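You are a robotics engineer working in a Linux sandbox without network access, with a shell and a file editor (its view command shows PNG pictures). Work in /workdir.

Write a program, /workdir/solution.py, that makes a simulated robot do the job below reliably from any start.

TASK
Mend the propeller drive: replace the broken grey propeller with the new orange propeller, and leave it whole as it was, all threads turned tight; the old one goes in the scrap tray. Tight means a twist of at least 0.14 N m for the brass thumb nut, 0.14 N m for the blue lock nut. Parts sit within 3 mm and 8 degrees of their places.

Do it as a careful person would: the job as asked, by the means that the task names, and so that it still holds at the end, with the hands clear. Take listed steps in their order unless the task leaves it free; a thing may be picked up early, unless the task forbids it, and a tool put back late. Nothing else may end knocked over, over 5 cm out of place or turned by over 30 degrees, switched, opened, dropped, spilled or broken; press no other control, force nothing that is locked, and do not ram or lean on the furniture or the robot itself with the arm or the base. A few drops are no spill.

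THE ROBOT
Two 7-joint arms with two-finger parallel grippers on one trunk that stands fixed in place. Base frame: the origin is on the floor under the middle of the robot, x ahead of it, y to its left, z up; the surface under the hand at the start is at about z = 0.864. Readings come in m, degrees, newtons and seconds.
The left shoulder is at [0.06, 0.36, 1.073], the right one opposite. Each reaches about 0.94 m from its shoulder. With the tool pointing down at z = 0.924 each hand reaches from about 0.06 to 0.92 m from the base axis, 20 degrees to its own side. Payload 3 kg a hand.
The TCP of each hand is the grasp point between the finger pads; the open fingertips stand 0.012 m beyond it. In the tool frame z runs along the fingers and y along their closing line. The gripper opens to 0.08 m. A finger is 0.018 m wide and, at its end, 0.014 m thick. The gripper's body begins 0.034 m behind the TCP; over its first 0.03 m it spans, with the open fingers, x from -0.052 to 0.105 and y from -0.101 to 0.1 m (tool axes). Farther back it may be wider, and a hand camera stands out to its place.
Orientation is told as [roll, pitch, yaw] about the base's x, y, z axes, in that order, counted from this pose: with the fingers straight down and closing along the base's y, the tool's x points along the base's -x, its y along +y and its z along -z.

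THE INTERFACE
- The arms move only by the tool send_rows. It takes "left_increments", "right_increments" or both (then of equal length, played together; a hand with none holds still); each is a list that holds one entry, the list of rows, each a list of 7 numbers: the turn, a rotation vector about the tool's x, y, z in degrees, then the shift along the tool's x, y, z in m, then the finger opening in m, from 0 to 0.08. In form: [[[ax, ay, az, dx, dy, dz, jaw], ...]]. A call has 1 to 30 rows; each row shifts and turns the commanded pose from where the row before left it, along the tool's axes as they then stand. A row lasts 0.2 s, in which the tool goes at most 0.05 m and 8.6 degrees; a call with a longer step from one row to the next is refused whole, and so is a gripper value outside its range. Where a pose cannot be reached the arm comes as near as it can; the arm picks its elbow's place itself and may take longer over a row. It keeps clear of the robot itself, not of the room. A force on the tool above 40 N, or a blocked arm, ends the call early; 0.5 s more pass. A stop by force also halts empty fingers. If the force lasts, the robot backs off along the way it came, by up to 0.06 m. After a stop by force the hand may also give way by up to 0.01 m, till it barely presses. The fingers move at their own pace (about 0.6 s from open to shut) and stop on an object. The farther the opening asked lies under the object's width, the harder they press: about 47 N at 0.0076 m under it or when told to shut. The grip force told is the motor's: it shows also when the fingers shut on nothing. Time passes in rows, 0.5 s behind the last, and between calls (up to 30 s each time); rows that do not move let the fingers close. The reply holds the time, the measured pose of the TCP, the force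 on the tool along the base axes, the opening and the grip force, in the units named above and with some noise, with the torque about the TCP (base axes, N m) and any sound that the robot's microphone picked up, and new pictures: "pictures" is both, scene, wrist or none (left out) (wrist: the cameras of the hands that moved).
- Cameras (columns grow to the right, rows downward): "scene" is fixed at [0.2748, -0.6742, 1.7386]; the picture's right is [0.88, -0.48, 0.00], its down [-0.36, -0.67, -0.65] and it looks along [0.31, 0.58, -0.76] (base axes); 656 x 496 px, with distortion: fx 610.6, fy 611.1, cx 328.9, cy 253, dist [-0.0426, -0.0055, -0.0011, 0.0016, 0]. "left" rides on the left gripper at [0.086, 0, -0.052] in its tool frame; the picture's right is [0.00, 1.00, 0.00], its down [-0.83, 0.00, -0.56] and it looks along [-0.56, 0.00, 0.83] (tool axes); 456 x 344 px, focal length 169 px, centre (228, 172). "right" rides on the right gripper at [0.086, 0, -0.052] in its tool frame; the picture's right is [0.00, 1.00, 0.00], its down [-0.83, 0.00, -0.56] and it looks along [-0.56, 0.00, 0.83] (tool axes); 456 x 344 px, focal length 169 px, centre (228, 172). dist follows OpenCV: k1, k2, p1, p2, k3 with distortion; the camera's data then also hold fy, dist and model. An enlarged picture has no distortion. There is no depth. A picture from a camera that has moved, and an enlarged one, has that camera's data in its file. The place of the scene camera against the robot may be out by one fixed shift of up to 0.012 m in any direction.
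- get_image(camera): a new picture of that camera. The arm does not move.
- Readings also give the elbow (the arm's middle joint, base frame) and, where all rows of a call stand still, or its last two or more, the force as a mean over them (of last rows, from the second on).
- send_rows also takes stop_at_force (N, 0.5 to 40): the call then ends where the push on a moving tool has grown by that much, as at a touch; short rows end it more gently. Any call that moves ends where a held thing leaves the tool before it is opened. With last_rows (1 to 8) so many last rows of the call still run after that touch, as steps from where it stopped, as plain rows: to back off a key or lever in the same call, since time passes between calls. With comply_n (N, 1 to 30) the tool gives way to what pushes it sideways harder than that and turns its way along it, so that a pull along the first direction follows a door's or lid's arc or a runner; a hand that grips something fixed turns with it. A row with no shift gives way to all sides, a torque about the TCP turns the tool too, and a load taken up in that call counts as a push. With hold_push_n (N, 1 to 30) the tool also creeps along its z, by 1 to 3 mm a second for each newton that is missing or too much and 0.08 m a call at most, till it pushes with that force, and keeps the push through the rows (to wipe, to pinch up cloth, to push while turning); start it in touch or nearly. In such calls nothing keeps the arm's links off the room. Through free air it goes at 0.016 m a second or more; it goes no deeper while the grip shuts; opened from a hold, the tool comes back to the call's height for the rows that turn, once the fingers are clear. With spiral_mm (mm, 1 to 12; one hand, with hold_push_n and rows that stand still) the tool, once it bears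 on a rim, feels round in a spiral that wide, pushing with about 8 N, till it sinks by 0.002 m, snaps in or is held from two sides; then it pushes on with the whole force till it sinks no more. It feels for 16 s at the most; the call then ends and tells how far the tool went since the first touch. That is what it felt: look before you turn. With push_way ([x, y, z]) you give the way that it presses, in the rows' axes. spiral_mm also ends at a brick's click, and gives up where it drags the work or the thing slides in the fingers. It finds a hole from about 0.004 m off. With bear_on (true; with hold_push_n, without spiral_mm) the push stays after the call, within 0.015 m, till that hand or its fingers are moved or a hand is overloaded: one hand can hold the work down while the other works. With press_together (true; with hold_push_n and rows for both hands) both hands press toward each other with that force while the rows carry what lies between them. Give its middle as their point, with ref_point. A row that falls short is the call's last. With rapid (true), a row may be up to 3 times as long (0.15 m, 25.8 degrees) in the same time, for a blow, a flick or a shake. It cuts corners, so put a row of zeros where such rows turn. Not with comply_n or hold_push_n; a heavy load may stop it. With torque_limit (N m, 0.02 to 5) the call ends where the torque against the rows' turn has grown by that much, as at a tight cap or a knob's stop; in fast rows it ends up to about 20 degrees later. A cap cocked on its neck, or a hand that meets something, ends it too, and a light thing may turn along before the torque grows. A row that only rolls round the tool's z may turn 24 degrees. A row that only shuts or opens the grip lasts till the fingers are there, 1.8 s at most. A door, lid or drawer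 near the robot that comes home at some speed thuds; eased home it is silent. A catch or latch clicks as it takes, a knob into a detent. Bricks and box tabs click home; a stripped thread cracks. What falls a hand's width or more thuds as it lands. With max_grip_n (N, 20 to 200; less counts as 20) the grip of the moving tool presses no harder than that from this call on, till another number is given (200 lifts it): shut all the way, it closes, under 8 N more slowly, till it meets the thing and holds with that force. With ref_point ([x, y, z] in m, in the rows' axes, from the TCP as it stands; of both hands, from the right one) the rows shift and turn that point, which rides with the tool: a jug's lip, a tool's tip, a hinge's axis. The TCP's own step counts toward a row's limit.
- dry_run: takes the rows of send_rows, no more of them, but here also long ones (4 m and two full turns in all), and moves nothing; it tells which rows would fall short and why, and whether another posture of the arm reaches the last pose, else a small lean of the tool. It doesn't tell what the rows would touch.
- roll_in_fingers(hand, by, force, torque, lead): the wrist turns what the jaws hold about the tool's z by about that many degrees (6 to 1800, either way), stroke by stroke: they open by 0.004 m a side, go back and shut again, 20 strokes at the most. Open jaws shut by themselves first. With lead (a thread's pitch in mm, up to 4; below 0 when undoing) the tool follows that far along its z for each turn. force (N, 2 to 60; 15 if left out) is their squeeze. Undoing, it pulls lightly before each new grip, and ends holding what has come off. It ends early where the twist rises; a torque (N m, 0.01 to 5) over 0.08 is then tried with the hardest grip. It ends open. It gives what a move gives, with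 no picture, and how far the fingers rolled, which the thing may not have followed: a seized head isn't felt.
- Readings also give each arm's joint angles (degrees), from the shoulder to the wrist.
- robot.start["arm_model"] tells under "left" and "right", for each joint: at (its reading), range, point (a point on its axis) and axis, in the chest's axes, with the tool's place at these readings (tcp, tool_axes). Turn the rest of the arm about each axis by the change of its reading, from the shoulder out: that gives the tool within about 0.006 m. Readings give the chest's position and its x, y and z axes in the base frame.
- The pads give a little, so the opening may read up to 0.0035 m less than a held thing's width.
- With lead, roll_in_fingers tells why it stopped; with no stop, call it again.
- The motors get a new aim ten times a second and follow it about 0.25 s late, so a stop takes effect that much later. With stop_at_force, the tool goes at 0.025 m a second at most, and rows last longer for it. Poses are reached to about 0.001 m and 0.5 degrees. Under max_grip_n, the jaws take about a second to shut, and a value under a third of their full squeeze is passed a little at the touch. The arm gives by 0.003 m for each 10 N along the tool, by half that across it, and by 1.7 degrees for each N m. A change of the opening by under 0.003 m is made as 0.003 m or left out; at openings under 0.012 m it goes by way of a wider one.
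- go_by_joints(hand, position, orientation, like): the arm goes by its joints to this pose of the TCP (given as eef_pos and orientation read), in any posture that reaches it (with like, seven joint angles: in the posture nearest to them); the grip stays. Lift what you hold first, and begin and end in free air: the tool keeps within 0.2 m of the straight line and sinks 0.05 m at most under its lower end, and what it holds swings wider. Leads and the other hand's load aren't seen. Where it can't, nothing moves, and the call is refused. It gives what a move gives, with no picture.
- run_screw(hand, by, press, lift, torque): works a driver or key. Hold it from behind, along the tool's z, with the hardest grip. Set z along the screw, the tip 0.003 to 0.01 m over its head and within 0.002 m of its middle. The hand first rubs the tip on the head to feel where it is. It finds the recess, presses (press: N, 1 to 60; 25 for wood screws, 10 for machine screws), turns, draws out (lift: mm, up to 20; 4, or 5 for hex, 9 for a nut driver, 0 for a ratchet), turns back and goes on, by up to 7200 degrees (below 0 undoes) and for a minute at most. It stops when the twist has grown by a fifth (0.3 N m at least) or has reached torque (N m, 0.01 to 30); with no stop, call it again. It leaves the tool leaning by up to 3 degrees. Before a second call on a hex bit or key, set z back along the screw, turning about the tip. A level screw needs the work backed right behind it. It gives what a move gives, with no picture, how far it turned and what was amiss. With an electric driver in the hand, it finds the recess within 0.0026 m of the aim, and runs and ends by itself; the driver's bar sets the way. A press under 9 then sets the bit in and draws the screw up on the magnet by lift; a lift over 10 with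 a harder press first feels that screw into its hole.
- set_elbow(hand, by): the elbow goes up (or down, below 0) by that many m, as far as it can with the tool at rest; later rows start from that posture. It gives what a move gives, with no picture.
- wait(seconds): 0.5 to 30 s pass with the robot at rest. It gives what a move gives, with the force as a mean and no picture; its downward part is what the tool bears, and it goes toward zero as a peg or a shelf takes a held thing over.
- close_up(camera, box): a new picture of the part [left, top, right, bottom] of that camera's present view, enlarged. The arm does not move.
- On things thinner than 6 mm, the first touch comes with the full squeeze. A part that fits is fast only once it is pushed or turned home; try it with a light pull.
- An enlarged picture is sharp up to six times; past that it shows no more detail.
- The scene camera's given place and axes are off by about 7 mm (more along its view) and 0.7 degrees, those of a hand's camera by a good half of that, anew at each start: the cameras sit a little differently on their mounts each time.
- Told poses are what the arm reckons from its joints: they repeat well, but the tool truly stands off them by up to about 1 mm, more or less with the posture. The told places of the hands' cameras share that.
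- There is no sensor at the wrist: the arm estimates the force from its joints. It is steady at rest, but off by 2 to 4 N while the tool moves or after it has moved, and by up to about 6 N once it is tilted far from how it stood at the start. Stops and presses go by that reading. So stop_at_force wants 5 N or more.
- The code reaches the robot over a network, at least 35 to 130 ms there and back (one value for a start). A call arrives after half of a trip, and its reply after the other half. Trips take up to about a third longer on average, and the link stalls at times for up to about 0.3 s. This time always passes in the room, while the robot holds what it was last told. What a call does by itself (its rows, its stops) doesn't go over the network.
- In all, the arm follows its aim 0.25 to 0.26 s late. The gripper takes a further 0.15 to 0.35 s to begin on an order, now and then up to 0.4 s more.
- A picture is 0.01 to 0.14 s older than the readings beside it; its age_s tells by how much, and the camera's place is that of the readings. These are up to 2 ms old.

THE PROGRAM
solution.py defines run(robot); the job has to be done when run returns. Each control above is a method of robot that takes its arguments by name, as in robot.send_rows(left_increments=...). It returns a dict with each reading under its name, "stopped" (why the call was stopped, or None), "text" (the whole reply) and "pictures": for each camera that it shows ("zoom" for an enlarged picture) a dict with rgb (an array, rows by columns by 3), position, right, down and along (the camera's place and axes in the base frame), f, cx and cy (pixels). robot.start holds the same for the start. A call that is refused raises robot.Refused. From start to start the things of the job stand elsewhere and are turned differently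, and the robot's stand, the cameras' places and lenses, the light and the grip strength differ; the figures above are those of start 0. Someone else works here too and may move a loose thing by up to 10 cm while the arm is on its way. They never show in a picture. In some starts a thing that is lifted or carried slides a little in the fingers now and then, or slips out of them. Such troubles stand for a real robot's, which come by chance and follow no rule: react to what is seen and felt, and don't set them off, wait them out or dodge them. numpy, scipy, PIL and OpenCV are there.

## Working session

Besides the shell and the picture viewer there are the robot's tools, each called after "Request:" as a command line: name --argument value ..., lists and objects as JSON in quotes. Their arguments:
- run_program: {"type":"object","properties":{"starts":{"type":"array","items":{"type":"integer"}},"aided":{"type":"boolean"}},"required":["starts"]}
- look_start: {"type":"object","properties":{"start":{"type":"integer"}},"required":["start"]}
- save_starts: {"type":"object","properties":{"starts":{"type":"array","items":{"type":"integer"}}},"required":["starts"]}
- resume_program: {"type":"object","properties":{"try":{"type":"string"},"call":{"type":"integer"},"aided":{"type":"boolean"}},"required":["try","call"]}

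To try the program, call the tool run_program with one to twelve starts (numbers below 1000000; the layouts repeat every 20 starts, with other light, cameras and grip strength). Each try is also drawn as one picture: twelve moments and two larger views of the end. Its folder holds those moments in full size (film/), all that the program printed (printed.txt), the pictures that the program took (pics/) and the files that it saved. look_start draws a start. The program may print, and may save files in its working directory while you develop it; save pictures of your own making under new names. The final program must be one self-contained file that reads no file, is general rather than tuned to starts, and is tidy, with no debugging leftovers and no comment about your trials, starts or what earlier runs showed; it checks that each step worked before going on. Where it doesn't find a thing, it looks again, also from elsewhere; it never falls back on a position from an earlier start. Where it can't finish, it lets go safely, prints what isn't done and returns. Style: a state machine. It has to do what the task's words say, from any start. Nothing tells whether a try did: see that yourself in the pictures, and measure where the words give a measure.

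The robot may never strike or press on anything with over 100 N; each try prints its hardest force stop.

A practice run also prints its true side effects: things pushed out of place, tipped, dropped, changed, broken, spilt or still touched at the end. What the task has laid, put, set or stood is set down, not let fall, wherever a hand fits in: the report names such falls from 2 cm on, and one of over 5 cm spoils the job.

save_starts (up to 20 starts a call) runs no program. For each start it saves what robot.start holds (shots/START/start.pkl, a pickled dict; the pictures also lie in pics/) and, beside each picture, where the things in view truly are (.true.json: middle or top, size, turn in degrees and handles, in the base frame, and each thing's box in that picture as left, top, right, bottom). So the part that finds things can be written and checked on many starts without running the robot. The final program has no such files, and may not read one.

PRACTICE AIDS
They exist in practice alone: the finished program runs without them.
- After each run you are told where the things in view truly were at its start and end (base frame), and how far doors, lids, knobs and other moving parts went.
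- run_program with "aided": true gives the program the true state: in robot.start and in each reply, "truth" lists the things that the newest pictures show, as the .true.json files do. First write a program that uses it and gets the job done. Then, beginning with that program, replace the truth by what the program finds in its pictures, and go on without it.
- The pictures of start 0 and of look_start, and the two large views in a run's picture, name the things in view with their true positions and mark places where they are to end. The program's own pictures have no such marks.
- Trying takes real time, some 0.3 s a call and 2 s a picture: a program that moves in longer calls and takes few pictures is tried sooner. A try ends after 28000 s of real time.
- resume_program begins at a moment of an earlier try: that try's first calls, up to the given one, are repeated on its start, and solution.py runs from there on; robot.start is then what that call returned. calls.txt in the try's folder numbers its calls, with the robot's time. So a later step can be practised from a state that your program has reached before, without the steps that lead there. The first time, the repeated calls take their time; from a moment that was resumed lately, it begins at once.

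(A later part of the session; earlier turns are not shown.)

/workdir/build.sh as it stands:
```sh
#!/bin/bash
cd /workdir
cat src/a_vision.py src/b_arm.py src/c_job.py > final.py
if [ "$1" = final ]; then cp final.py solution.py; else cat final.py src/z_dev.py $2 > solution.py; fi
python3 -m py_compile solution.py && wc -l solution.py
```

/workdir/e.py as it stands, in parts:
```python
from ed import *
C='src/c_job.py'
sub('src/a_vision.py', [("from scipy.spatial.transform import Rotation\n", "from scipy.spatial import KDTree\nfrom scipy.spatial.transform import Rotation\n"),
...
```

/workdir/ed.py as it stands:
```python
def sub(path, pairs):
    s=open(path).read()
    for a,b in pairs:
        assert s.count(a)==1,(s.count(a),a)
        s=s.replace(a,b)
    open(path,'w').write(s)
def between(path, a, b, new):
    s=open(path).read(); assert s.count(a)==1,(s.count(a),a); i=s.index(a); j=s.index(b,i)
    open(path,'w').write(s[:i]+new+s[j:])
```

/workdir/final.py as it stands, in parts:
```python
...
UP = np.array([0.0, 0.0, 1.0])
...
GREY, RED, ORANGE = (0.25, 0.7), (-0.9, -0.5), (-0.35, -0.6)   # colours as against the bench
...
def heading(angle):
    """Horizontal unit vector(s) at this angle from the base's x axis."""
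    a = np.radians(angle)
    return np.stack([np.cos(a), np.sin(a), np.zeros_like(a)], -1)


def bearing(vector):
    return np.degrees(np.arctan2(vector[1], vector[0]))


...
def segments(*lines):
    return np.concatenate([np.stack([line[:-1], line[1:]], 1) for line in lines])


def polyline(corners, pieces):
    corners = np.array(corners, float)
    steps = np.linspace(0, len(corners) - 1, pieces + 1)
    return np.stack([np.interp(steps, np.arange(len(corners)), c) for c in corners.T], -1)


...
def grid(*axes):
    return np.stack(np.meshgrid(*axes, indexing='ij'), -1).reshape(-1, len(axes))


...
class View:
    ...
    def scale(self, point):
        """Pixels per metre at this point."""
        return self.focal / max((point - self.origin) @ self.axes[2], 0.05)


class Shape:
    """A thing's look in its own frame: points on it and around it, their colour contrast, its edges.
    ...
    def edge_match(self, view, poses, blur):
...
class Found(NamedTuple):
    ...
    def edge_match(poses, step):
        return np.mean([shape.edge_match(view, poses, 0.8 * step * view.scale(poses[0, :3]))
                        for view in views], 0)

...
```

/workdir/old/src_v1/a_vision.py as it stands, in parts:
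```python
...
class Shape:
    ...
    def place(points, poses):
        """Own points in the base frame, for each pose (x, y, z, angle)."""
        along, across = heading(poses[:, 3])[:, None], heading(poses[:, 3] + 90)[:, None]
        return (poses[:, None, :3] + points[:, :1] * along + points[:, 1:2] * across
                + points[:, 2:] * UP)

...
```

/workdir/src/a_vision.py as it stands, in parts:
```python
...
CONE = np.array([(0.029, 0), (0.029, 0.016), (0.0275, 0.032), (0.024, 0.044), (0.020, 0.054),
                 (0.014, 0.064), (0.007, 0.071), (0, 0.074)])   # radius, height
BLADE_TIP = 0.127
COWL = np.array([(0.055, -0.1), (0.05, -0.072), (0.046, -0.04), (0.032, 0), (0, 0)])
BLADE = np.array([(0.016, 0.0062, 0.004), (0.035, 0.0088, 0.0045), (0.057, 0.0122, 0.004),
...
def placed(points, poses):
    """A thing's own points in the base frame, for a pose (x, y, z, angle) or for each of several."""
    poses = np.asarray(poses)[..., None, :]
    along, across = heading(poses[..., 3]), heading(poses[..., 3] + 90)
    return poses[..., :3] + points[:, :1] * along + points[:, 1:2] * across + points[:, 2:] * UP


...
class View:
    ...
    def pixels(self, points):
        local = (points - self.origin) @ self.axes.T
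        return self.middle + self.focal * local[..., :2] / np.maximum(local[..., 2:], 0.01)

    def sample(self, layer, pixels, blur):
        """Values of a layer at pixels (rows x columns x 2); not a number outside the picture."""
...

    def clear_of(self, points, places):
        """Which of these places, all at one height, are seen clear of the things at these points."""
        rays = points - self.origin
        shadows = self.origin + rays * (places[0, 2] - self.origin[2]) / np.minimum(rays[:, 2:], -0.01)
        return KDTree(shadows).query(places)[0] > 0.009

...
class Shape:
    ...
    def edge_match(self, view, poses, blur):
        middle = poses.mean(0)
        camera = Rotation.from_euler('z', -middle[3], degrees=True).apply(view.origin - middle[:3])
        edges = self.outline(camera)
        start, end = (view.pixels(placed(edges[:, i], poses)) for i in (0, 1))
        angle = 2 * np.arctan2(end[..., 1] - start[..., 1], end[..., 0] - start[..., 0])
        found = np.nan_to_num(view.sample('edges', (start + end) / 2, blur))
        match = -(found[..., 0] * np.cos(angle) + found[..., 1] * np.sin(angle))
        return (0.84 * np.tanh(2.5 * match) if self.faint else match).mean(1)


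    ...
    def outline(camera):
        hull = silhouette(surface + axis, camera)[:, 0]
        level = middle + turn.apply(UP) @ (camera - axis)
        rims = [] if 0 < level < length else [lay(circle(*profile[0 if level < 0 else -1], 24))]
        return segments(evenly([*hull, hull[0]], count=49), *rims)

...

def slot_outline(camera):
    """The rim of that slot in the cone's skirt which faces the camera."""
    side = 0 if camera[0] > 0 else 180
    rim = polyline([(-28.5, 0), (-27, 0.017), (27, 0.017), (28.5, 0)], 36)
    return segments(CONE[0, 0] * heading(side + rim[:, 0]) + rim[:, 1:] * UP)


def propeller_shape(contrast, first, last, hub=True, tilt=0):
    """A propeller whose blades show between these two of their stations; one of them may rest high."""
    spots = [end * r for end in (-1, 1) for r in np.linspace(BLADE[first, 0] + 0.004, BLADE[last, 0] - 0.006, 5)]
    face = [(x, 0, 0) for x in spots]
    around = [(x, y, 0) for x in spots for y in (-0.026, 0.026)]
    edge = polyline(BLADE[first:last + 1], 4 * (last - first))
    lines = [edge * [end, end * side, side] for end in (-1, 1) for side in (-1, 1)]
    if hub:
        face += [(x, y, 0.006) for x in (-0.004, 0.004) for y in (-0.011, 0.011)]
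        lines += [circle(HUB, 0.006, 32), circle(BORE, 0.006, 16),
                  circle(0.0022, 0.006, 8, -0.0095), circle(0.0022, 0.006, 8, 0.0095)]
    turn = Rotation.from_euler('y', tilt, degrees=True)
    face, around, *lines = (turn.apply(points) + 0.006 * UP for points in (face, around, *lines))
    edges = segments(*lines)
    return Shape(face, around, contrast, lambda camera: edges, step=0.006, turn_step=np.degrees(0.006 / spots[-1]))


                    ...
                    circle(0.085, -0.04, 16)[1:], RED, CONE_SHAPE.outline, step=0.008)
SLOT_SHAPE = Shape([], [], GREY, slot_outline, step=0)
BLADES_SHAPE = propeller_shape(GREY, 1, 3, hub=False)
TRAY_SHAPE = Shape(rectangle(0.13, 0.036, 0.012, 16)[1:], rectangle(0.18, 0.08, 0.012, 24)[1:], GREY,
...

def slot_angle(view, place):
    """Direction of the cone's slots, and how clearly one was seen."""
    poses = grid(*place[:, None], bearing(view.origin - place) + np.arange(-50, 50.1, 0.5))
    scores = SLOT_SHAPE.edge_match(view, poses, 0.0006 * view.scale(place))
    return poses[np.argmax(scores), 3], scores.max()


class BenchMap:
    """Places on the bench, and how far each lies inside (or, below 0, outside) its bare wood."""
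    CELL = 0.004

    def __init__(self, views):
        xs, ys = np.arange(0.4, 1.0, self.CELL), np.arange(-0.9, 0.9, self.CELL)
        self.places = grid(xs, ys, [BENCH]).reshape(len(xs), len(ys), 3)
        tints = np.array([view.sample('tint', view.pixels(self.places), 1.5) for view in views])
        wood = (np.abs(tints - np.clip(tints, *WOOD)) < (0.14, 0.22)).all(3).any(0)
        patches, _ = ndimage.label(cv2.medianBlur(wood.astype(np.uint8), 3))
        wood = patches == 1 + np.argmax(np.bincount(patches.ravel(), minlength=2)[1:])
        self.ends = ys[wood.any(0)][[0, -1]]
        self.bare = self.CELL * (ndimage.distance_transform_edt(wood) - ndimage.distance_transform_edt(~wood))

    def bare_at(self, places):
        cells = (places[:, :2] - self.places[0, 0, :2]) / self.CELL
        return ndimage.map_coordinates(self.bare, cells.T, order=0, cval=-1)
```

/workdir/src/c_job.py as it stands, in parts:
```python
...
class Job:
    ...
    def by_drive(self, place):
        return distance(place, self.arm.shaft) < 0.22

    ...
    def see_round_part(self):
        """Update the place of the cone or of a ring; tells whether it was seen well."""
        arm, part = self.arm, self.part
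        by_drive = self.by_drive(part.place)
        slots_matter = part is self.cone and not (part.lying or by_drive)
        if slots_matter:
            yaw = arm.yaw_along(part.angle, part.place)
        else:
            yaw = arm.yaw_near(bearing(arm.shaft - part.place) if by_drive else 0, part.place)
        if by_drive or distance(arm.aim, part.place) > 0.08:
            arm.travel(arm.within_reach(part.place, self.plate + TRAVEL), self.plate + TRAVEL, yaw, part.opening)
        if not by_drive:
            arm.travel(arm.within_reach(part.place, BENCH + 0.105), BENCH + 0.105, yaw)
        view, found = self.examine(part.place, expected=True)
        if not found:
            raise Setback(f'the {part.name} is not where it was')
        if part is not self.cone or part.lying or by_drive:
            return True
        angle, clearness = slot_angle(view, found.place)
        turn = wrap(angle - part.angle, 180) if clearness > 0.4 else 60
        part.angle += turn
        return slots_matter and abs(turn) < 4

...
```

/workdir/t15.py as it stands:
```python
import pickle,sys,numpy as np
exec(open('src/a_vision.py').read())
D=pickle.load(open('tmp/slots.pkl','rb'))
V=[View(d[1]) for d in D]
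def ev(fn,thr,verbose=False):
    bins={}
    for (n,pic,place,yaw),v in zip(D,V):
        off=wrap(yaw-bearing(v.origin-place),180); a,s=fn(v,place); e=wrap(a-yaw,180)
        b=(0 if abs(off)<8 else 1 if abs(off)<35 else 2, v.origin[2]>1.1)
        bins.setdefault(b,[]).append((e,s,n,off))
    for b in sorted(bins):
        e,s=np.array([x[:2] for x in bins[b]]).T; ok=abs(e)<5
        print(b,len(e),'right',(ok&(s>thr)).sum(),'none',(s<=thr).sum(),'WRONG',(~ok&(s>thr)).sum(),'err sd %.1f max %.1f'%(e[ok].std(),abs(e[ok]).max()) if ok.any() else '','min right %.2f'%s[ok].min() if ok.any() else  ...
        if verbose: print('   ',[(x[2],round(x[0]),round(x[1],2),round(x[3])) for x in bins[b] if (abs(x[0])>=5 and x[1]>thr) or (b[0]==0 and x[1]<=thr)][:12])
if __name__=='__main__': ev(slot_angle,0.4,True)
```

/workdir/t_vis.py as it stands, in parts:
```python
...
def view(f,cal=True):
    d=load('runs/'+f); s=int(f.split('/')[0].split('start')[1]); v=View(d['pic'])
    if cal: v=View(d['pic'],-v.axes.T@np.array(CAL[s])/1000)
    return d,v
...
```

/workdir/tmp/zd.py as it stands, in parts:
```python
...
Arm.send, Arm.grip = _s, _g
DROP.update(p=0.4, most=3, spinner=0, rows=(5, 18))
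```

View /workdir/v.png

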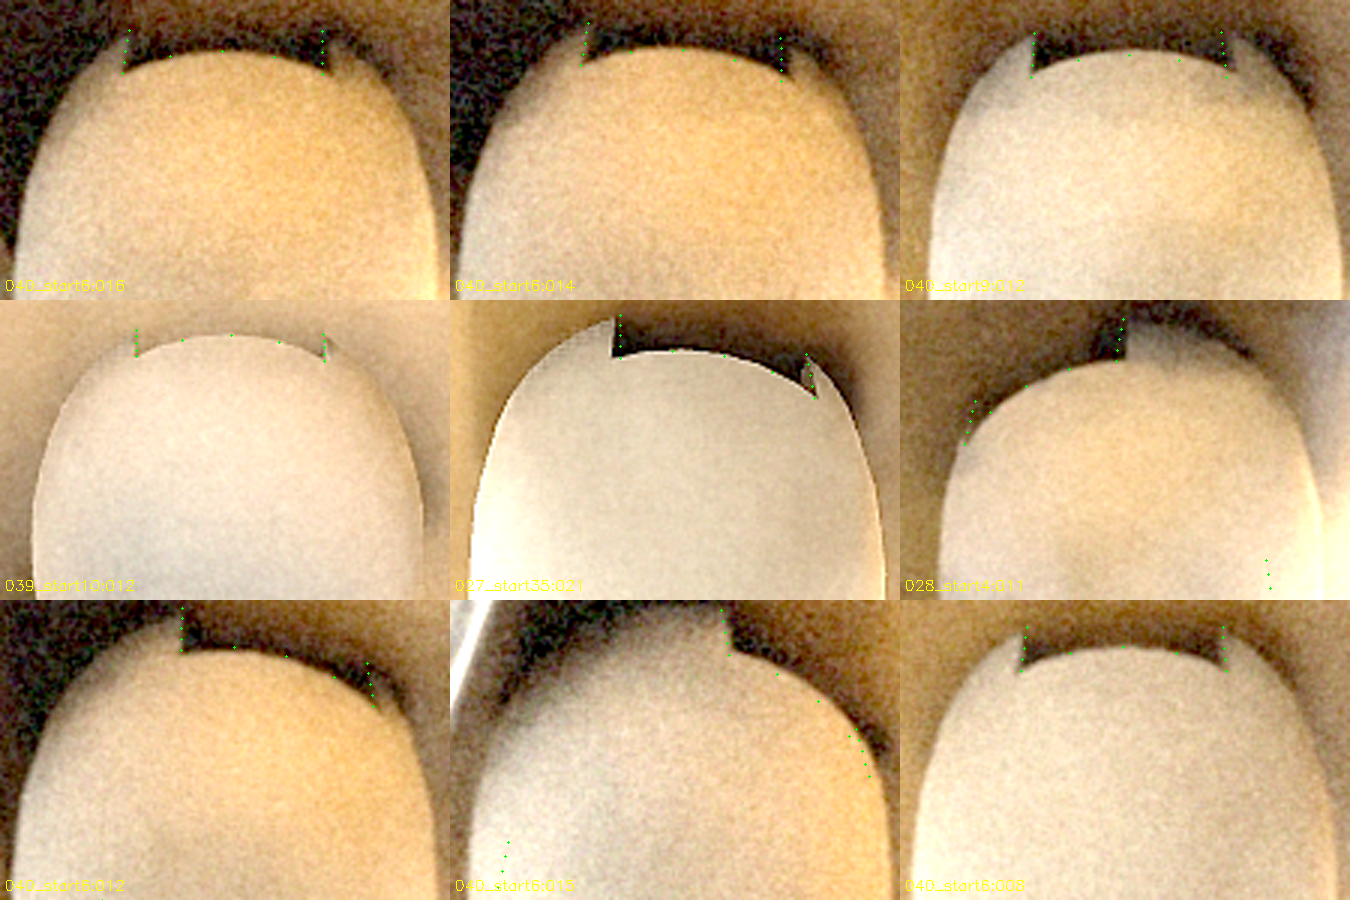

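```bash
cd /workdir && cat > t17.py <<'E'
from t15 import *
def make(half,top,blur,nside,ntop,neg,span,dz,faint):
    def arc(a,b,n): return segments(0.029*heading(np.linspace(a,b,n+1))+top*UP)
    def rim(camera):
        side = 0 if camera[0] > 0 else 180
        sides=[segments(polyline([0.029*heading(side+s),0.029*heading(side+s)+top*UP],nside)) for s in (-half,half)]
        return np.concatenate([*sides,arc(side-half,side+half,ntop)])
    def out(camera):
        side = 0 if camera[0] > 0 else 180
        return np.concatenate([arc(side-half-20,side-half-4,5),arc(side+half+4,side+half+20,5)])
    A,B=Shape([],[],GREY,rim,0,faint=faint),Shape([],[],GREY,out,0,faint=faint)
    def f(view,place):
        poses=grid([place[0]],[place[1]],place[2]+np.array(dz),bearing(view.origin-place)+np.arange(-span,span+.1,0.5))
        b=blur*view.scale(place)
        s=A.edge_match(view,poses,b)-neg*np.maximum(B.edge_match(view,poses,b),0)
        return poses[np.argmax(s),3],s.max()
    return f
if __name__=='__main__':
  for args in [(30,0.017,0.0006,12,12,0,50,[0],False),(30,0.017,0.0006,12,24,0.5,50,[-0.002,0,0.002],False),(30,0.017,0.0008,12,24,0.5,50,[-0.002,0,0.002],True),(30,0.017,0.0008,12,24,1,50,[-0.002,0,0.002],False),(30,0.017,0.0008,12,24,0.5,35,[-0.002,0,0.002],False)]:
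    print(args); ev(make(*args),0.4)
E
python3 t17.py | sed 's/np.//g'
```

```text
(30, 0.017, 0.0006, 12, 12, 0, 50, [0], False)
(0, False_) 177 right 116 none 50 WRONG 11 err sd 2.0 max 3.5 min right 0.33 max wrong 0.51
(0, True_) 33 right 0 none 0 WRONG 33   max wrong 0.55
(1, False_) 20 right 9 none 0 WRONG 11 err sd 1.2 max 2.3 min right 0.50 max wrong 0.66
(1, True_) 30 right 11 none 0 WRONG 19 err sd 0.3 max 1.7 min right 0.53 max wrong 0.58
(2, False_) 28 right 1 none 14 WRONG 13 err sd 0.7 max 1.3 min right 0.35 max wrong 0.55
(2, True_) 34 right 30 none 2 WRONG 2 err sd 1.1 max 2.1 min right 0.52 max wrong 0.65
(30, 0.017, 0.0006, 12, 24, 0.5, 50, [-0.002, 0, 0.002], False)
(0, False_) 177 right 116 none 61 WRONG 0 err sd 2.2 max 3.9 min right 0.24 max wrong 0.24
(0, True_) 33 right 0 none 33 WRONG 0 err sd 2.3 max 4.9 min right 0.14 max wrong 0.26
(1, False_) 20 right 12 none 7 WRONG 1 err sd 1.7 max 2.8 min right 0.36 max wrong 0.42
(1, True_) 30 right 5 none 25 WRONG 0 err sd 0.8 max 1.7 min right 0.18 max wrong 0.33
(2, False_) 28 right 5 none 20 WRONG 3 err sd 3.8 max 4.7 min right 0.32 max wrong 0.46
(2, True_) 34 right 24 none 10 WRONG 0 err sd 1.2 max 2.6 min right 0.30 max wrong 0.37
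(30, 0.017, 0.0008, 12, 24, 0.5, 50, [-0.002, 0, 0.002], True)
(0, False_) 177 right 41 none 136 WRONG 0 err sd 1.8 max 4.5 min right 0.18 max wrong 0.25
(0, True_) 33 right 0 none 33 WRONG 0 err sd 1.8 max 4.3 min right 0.10 max wrong 0.19
(1, False_) 20 right 11 none 8 WRONG 1 err sd 1.8 max 3.1 min right 0.28 max wrong 0.42
(1, True_) 30 right 3 none 27 WRONG 0 err sd 0.8 max 1.5 min right 0.07 max wrong 0.24
(2, False_) 28 right 3 none 25 WRONG 0 err sd 2.4 max 4.1 min right 0.30 max wrong 0.32
(2, True_) 34 right 24 none 10 WRONG 0 err sd 1.2 max 2.6 min right 0.16 max wrong 0.29
(30, 0.017, 0.0008, 12, 24, 1, 50, [-0.002, 0, 0.002], False)
(0, False_) 177 right 25 none 152 WRONG 0 err sd 2.4 max 4.1 min right 0.09 max wrong 0.11
(0, True_) 33 right 0 none 33 WRONG 0 err sd 2.2 max 4.9 min right -0.24 max wrong 0.11
(1, False_) 20 right 1 none 19 WRONG 0 err sd 2.0 max 4.5 min right 0.18 max wrong 0.26
(1, True_) 30 right 0 none 30 WRONG 0 err sd 0.8 max 1.7 min right -0.19 max wrong 0.05
(2, False_) 28 right 2 none 26 WRONG 0 err sd 3.7 max 4.7 min right 0.23 max wrong 0.33
(2, True_) 34 right 0 none 34 WRONG 0 err sd 1.2 max 2.6 min right 0.03 max wrong 0.27
(30, 0.017, 0.0008, 12, 24, 0.5, 35, [-0.002, 0, 0.002], False)
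(0, False_) 177 right 124 none 53 WRONG 0 err sd 2.2 max 3.9 min right 0.24 max wrong 0.24
(0, True_) 33 right 0 none 33 WRONG 0 err sd 2.3 max 4.9 min right 0.14 max wrong 0.26
(1, False_) 20 right 15 none 5 WRONG 0 err sd 1.8 max 2.8 min right 0.27 
(1, True_) 30 right 4 none 26 WRONG 0 err sd 0.9 max 1.7 min right 0.12 max wrong 0.28
(2, False_) 28 right 0 none 28 WRONG 0 err sd 0.0 max 2.4 min right 0.25 max wrong 0.28
(2, True_) 34 right 0 none 34 WRONG 0 err sd 2.2 max 4.9 min right 0.13 max wrong 0.28
```

```bash
cd /workdir && cat > t18.py <<'E'
from t15 import *
def make(half,blur,arc,span,dz,thr,nside=12,ntop=12):
    def corner(side):
        a=segments(polyline([(0.029,0,0.001),(0.029,0,0.016)],nside)); b=segments(0.029*heading(np.linspace(-side*2,-side*arc,ntop+1))+0.017*UP)
        return Shape([],[],GREY,lambda c:a,0),Shape([],[],GREY,lambda c:b,0)
    C=[corner(-1),corner(1)]
    def f(view,place):
        poses=grid([place[0]],[place[1]],place[2]+np.array(dz),bearing(view.origin-place)+np.arange(-span,span+.1,0.5))
        b=blur*view.scale(place); r=[]
        for side,(A,B) in zip((-1,1),C):
            x,y=A.edge_match(view,poses,b),B.edge_match(view,poses,b)
            s={'mean':(x+y)/2,'min':np.minimum(x,y),'geo':np.sqrt(np.maximum(x,0)*np.maximum(y,0))}[thr]
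            r.append((s.max(),poses[np.argmax(s),3]-side*half))
        (s,a),(s2,a2)=sorted(r)[::-1]
        return ((a+a2)/2 if abs(a-a2)<8 else a),s
    return f
if __name__=='__main__':
  for args in [(28,0.0006,22,40,[-0.0015,0,0.0015],'mean'),(28,0.0006,22,40,[-0.0015,0,0.0015],'geo'),(28,0.0006,22,34,[-0.0015,0,0.0015],'geo'),(28,0.0004,22,36,[-0.002,-0.001,0,0.001,0.002],'geo')]:
    print(args); ev(make(*args),0.4)
E
python3 t18.py | sed 's/np.//g'
```

```text
(28, 0.0006, 22, 40, [-0.0015, 0, 0.0015], 'mean')
(0, False_) 177 right 177 none 0 WRONG 0 err sd 0.6 max 2.3 min right 0.62 
(0, True_) 33 right 25 none 0 WRONG 8 err sd 1.6 max 3.6 min right 0.45 max wrong 0.55
(1, False_) 20 right 20 none 0 WRONG 0 err sd 1.0 max 3.7 min right 0.61 
(1, True_) 30 right 20 none 0 WRONG 10 err sd 2.2 max 5.0 min right 0.50 max wrong 0.68
(2, False_) 28 right 14 none 12 WRONG 2 err sd 1.9 max 4.9 min right 0.46 max wrong 0.48
(2, True_) 34 right 27 none 2 WRONG 5 err sd 0.4 max 1.7 min right 0.63 max wrong 0.60
(28, 0.0006, 22, 40, [-0.0015, 0, 0.0015], 'geo')
(0, False_) 177 right 177 none 0 WRONG 0 err sd 0.6 max 2.3 min right 0.50 
(0, True_) 33 right 12 none 5 WRONG 16 err sd 1.6 max 3.6 min right 0.38 max wrong 0.54
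(1, False_) 20 right 20 none 0 WRONG 0 err sd 0.6 max 1.6 min right 0.53 
(1, True_) 30 right 16 none 3 WRONG 11 err sd 1.7 max 4.5 min right 0.45 max wrong 0.63
(2, False_) 28 right 12 none 16 WRONG 0 err sd 1.9 max 4.9 min right 0.22 max wrong 0.37
(2, True_) 34 right 27 none 3 WRONG 4 err sd 0.4 max 1.7 min right 0.59 max wrong 0.47
(28, 0.0006, 22, 34, [-0.0015, 0, 0.0015], 'geo')
(0, False_) 177 right 177 none 0 WRONG 0 err sd 0.6 max 2.3 min right 0.50 
(0, True_) 33 right 16 none 13 WRONG 4 err sd 1.3 max 3.1 min right 0.18 max wrong 0.53
(1, False_) 20 right 20 none 0 WRONG 0 err sd 0.7 max 1.6 min right 0.53 
(1, True_) 30 right 15 none 12 WRONG 3 err sd 0.3 max 1.7 min right 0.32 max wrong 0.62
(2, False_) 28 right 12 none 16 WRONG 0 err sd 1.5 max 2.7 min right 0.42 max wrong 0.30
(2, True_) 34 right 27 none 6 WRONG 1 err sd 0.5 max 1.7 min right 0.18 max wrong 0.46
(28, 0.0004, 22, 36, [-0.002, -0.001, 0, 0.001, 0.002], 'geo')
(0, False_) 177 right 177 none 0 WRONG 0 err sd 0.6 max 2.3 min right 0.52 
(0, True_) 33 right 21 none 10 WRONG 2 err sd 1.0 max 3.1 min right 0.27 max wrong 0.52
(1, False_) 20 right 20 none 0 WRONG 0 err sd 0.7 max 1.6 min right 0.56 
(1, True_) 30 right 16 none 11 WRONG 3 err sd 0.3 max 1.7 min right 0.36 max wrong 0.55
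(2, False_) 28 right 12 none 16 WRONG 0 err sd 1.1 max 1.8 min right 0.60 max wrong 0.30
(2, True_) 34 right 27 none 6 WRONG 1 err sd 0.6 max 1.7 min right 0.29 max wrong 0.41
```

```bash
cd /workdir && python3 - <<'E'
from ed import *
f='src/a_vision.py'
between(f, "def slot_outline(camera):", "def propeller_shape(", "")
sub(f, [
("SLOT_SHAPE = Shape([], [], GREY, slot_outline, step=0)\n", ""),
("""        edges = self.outline(camera)
        start, end = (view.pixels(placed(edges[:, i], poses)) for i in (0, 1))
        angle = 2 * np.arctan2(end[..., 1] - start[..., 1], end[..., 0] - start[..., 0])
        found = np.nan_to_num(view.sample('edges', (start + end) / 2, blur))
        match = -(found[..., 0] * np.cos(angle) + found[..., 1] * np.sin(angle))
""", """        match = view.edges_along(self.outline(camera), poses, blur)
"""),
("""    def clear_of(self, points, places):
""", '''    def edges_along(self, edges, poses, blur):
        """How well each of a thing's edges shows in the picture, for each of its poses."""
        start, end = (self.pixels(placed(edges[:, i], poses)) for i in (0, 1))
        angle = 2 * np.arctan2(end[..., 1] - start[..., 1], end[..., 0] - start[..., 0])
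        found = np.nan_to_num(self.sample('edges', (start + end) / 2, blur))
        return -(found[..., 0] * np.cos(angle) + found[..., 1] * np.sin(angle))

    def clear_of(self, points, places):
'''),
("""BLADE_TIP = 0.127
""", """SLOT_ANGLE, SLOT_HEIGHT = 56, 0.017   # of the two slots in the cone's skirt
BLADE_TIP = 0.127
"""),
])
between(f, "def slot_angle(view, place):", "class BenchMap:", '''def slot_angle(view, place):
    """Direction of the cone's slots, from the corners of the nearer one, and how clearly that was seen."""
    poses = grid(*place[:2, None], place[2] + np.linspace(-0.002, 0.002, 5),
                 bearing(view.origin - place) + np.arange(-36, 36.1, 0.5))
    radius, blur, corners = CONE[0, 0], 0.0004 * view.scale(place), []
    wall = polyline([(radius, 0, 0.001), (radius, 0, SLOT_HEIGHT - 0.001)], 12)
    for side in (-1, 1):
        roof = radius * heading(side * np.linspace(2, 22, 13)) + SLOT_HEIGHT * UP
        matches = [view.edges_along(segments(line), poses, blur).mean(1) for line in (wall, roof)]
        scores = np.sqrt(np.maximum(matches, 0).prod(0))
        corners.append((scores.max(), poses[np.argmax(scores), 3] + side * SLOT_ANGLE / 2))
    (_, other), (clearness, angle) = sorted(corners)
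    return (angle + other) / 2 if abs(angle - other) < 8 else angle, clearness


''')
sub('src/c_job.py', [("if clearness > 0.4 else 60", "if clearness > 0.4 else 75")])
E
python3 t15.py | sed 's/np.//g' | grep -v "^   "; grep -n "slots_matter" -A1 src/c_job.py
```

```text
(0, False_) 177 right 177 none 0 WRONG 0 err sd 0.6 max 2.3 min right 0.52 
(0, True_) 33 right 21 none 10 WRONG 2 err sd 1.0 max 3.1 min right 0.27 max wrong 0.52
(1, False_) 20 right 20 none 0 WRONG 0 err sd 0.7 max 1.6 min right 0.56 
(1, True_) 30 right 16 none 11 WRONG 3 err sd 0.3 max 1.7 min right 0.36 max wrong 0.55
(2, False_) 28 right 12 none 16 WRONG 0 err sd 1.1 max 1.8 min right 0.60 max wrong 0.30
(2, True_) 34 right 27 none 6 WRONG 1 err sd 0.6 max 1.7 min right 0.29 max wrong 0.41
500:        slots_matter = part is self.cone and not (part.lying or by_drive)
501:        if slots_matter:
502-            yaw = arm.yaw_along(part.angle, part.place)
--
517:        return slots_matter and abs(turn) < 4
518-
```

```bash
cd /workdir && python3 - <<'E'
from ed import *
sub('src/c_job.py', [("if part is not self.cone or part.lying or by_drive:", "if part is not self.cone or part.lying or self.by_drive(part.place):")])
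E
tail -2 tmp/zd.py; sed -i 's/spinner=0,/spinner=0.25,/' tmp/zd.py; ./build.sh dev tmp/zd.py; python3 -m pyflakes final.py 2>/dev/null
```

```text
Arm.send, Arm.grip = _s, _g
DROP.update(p=0.4, most=3, spinner=0, rows=(5, 18))
1681 solution.py
```

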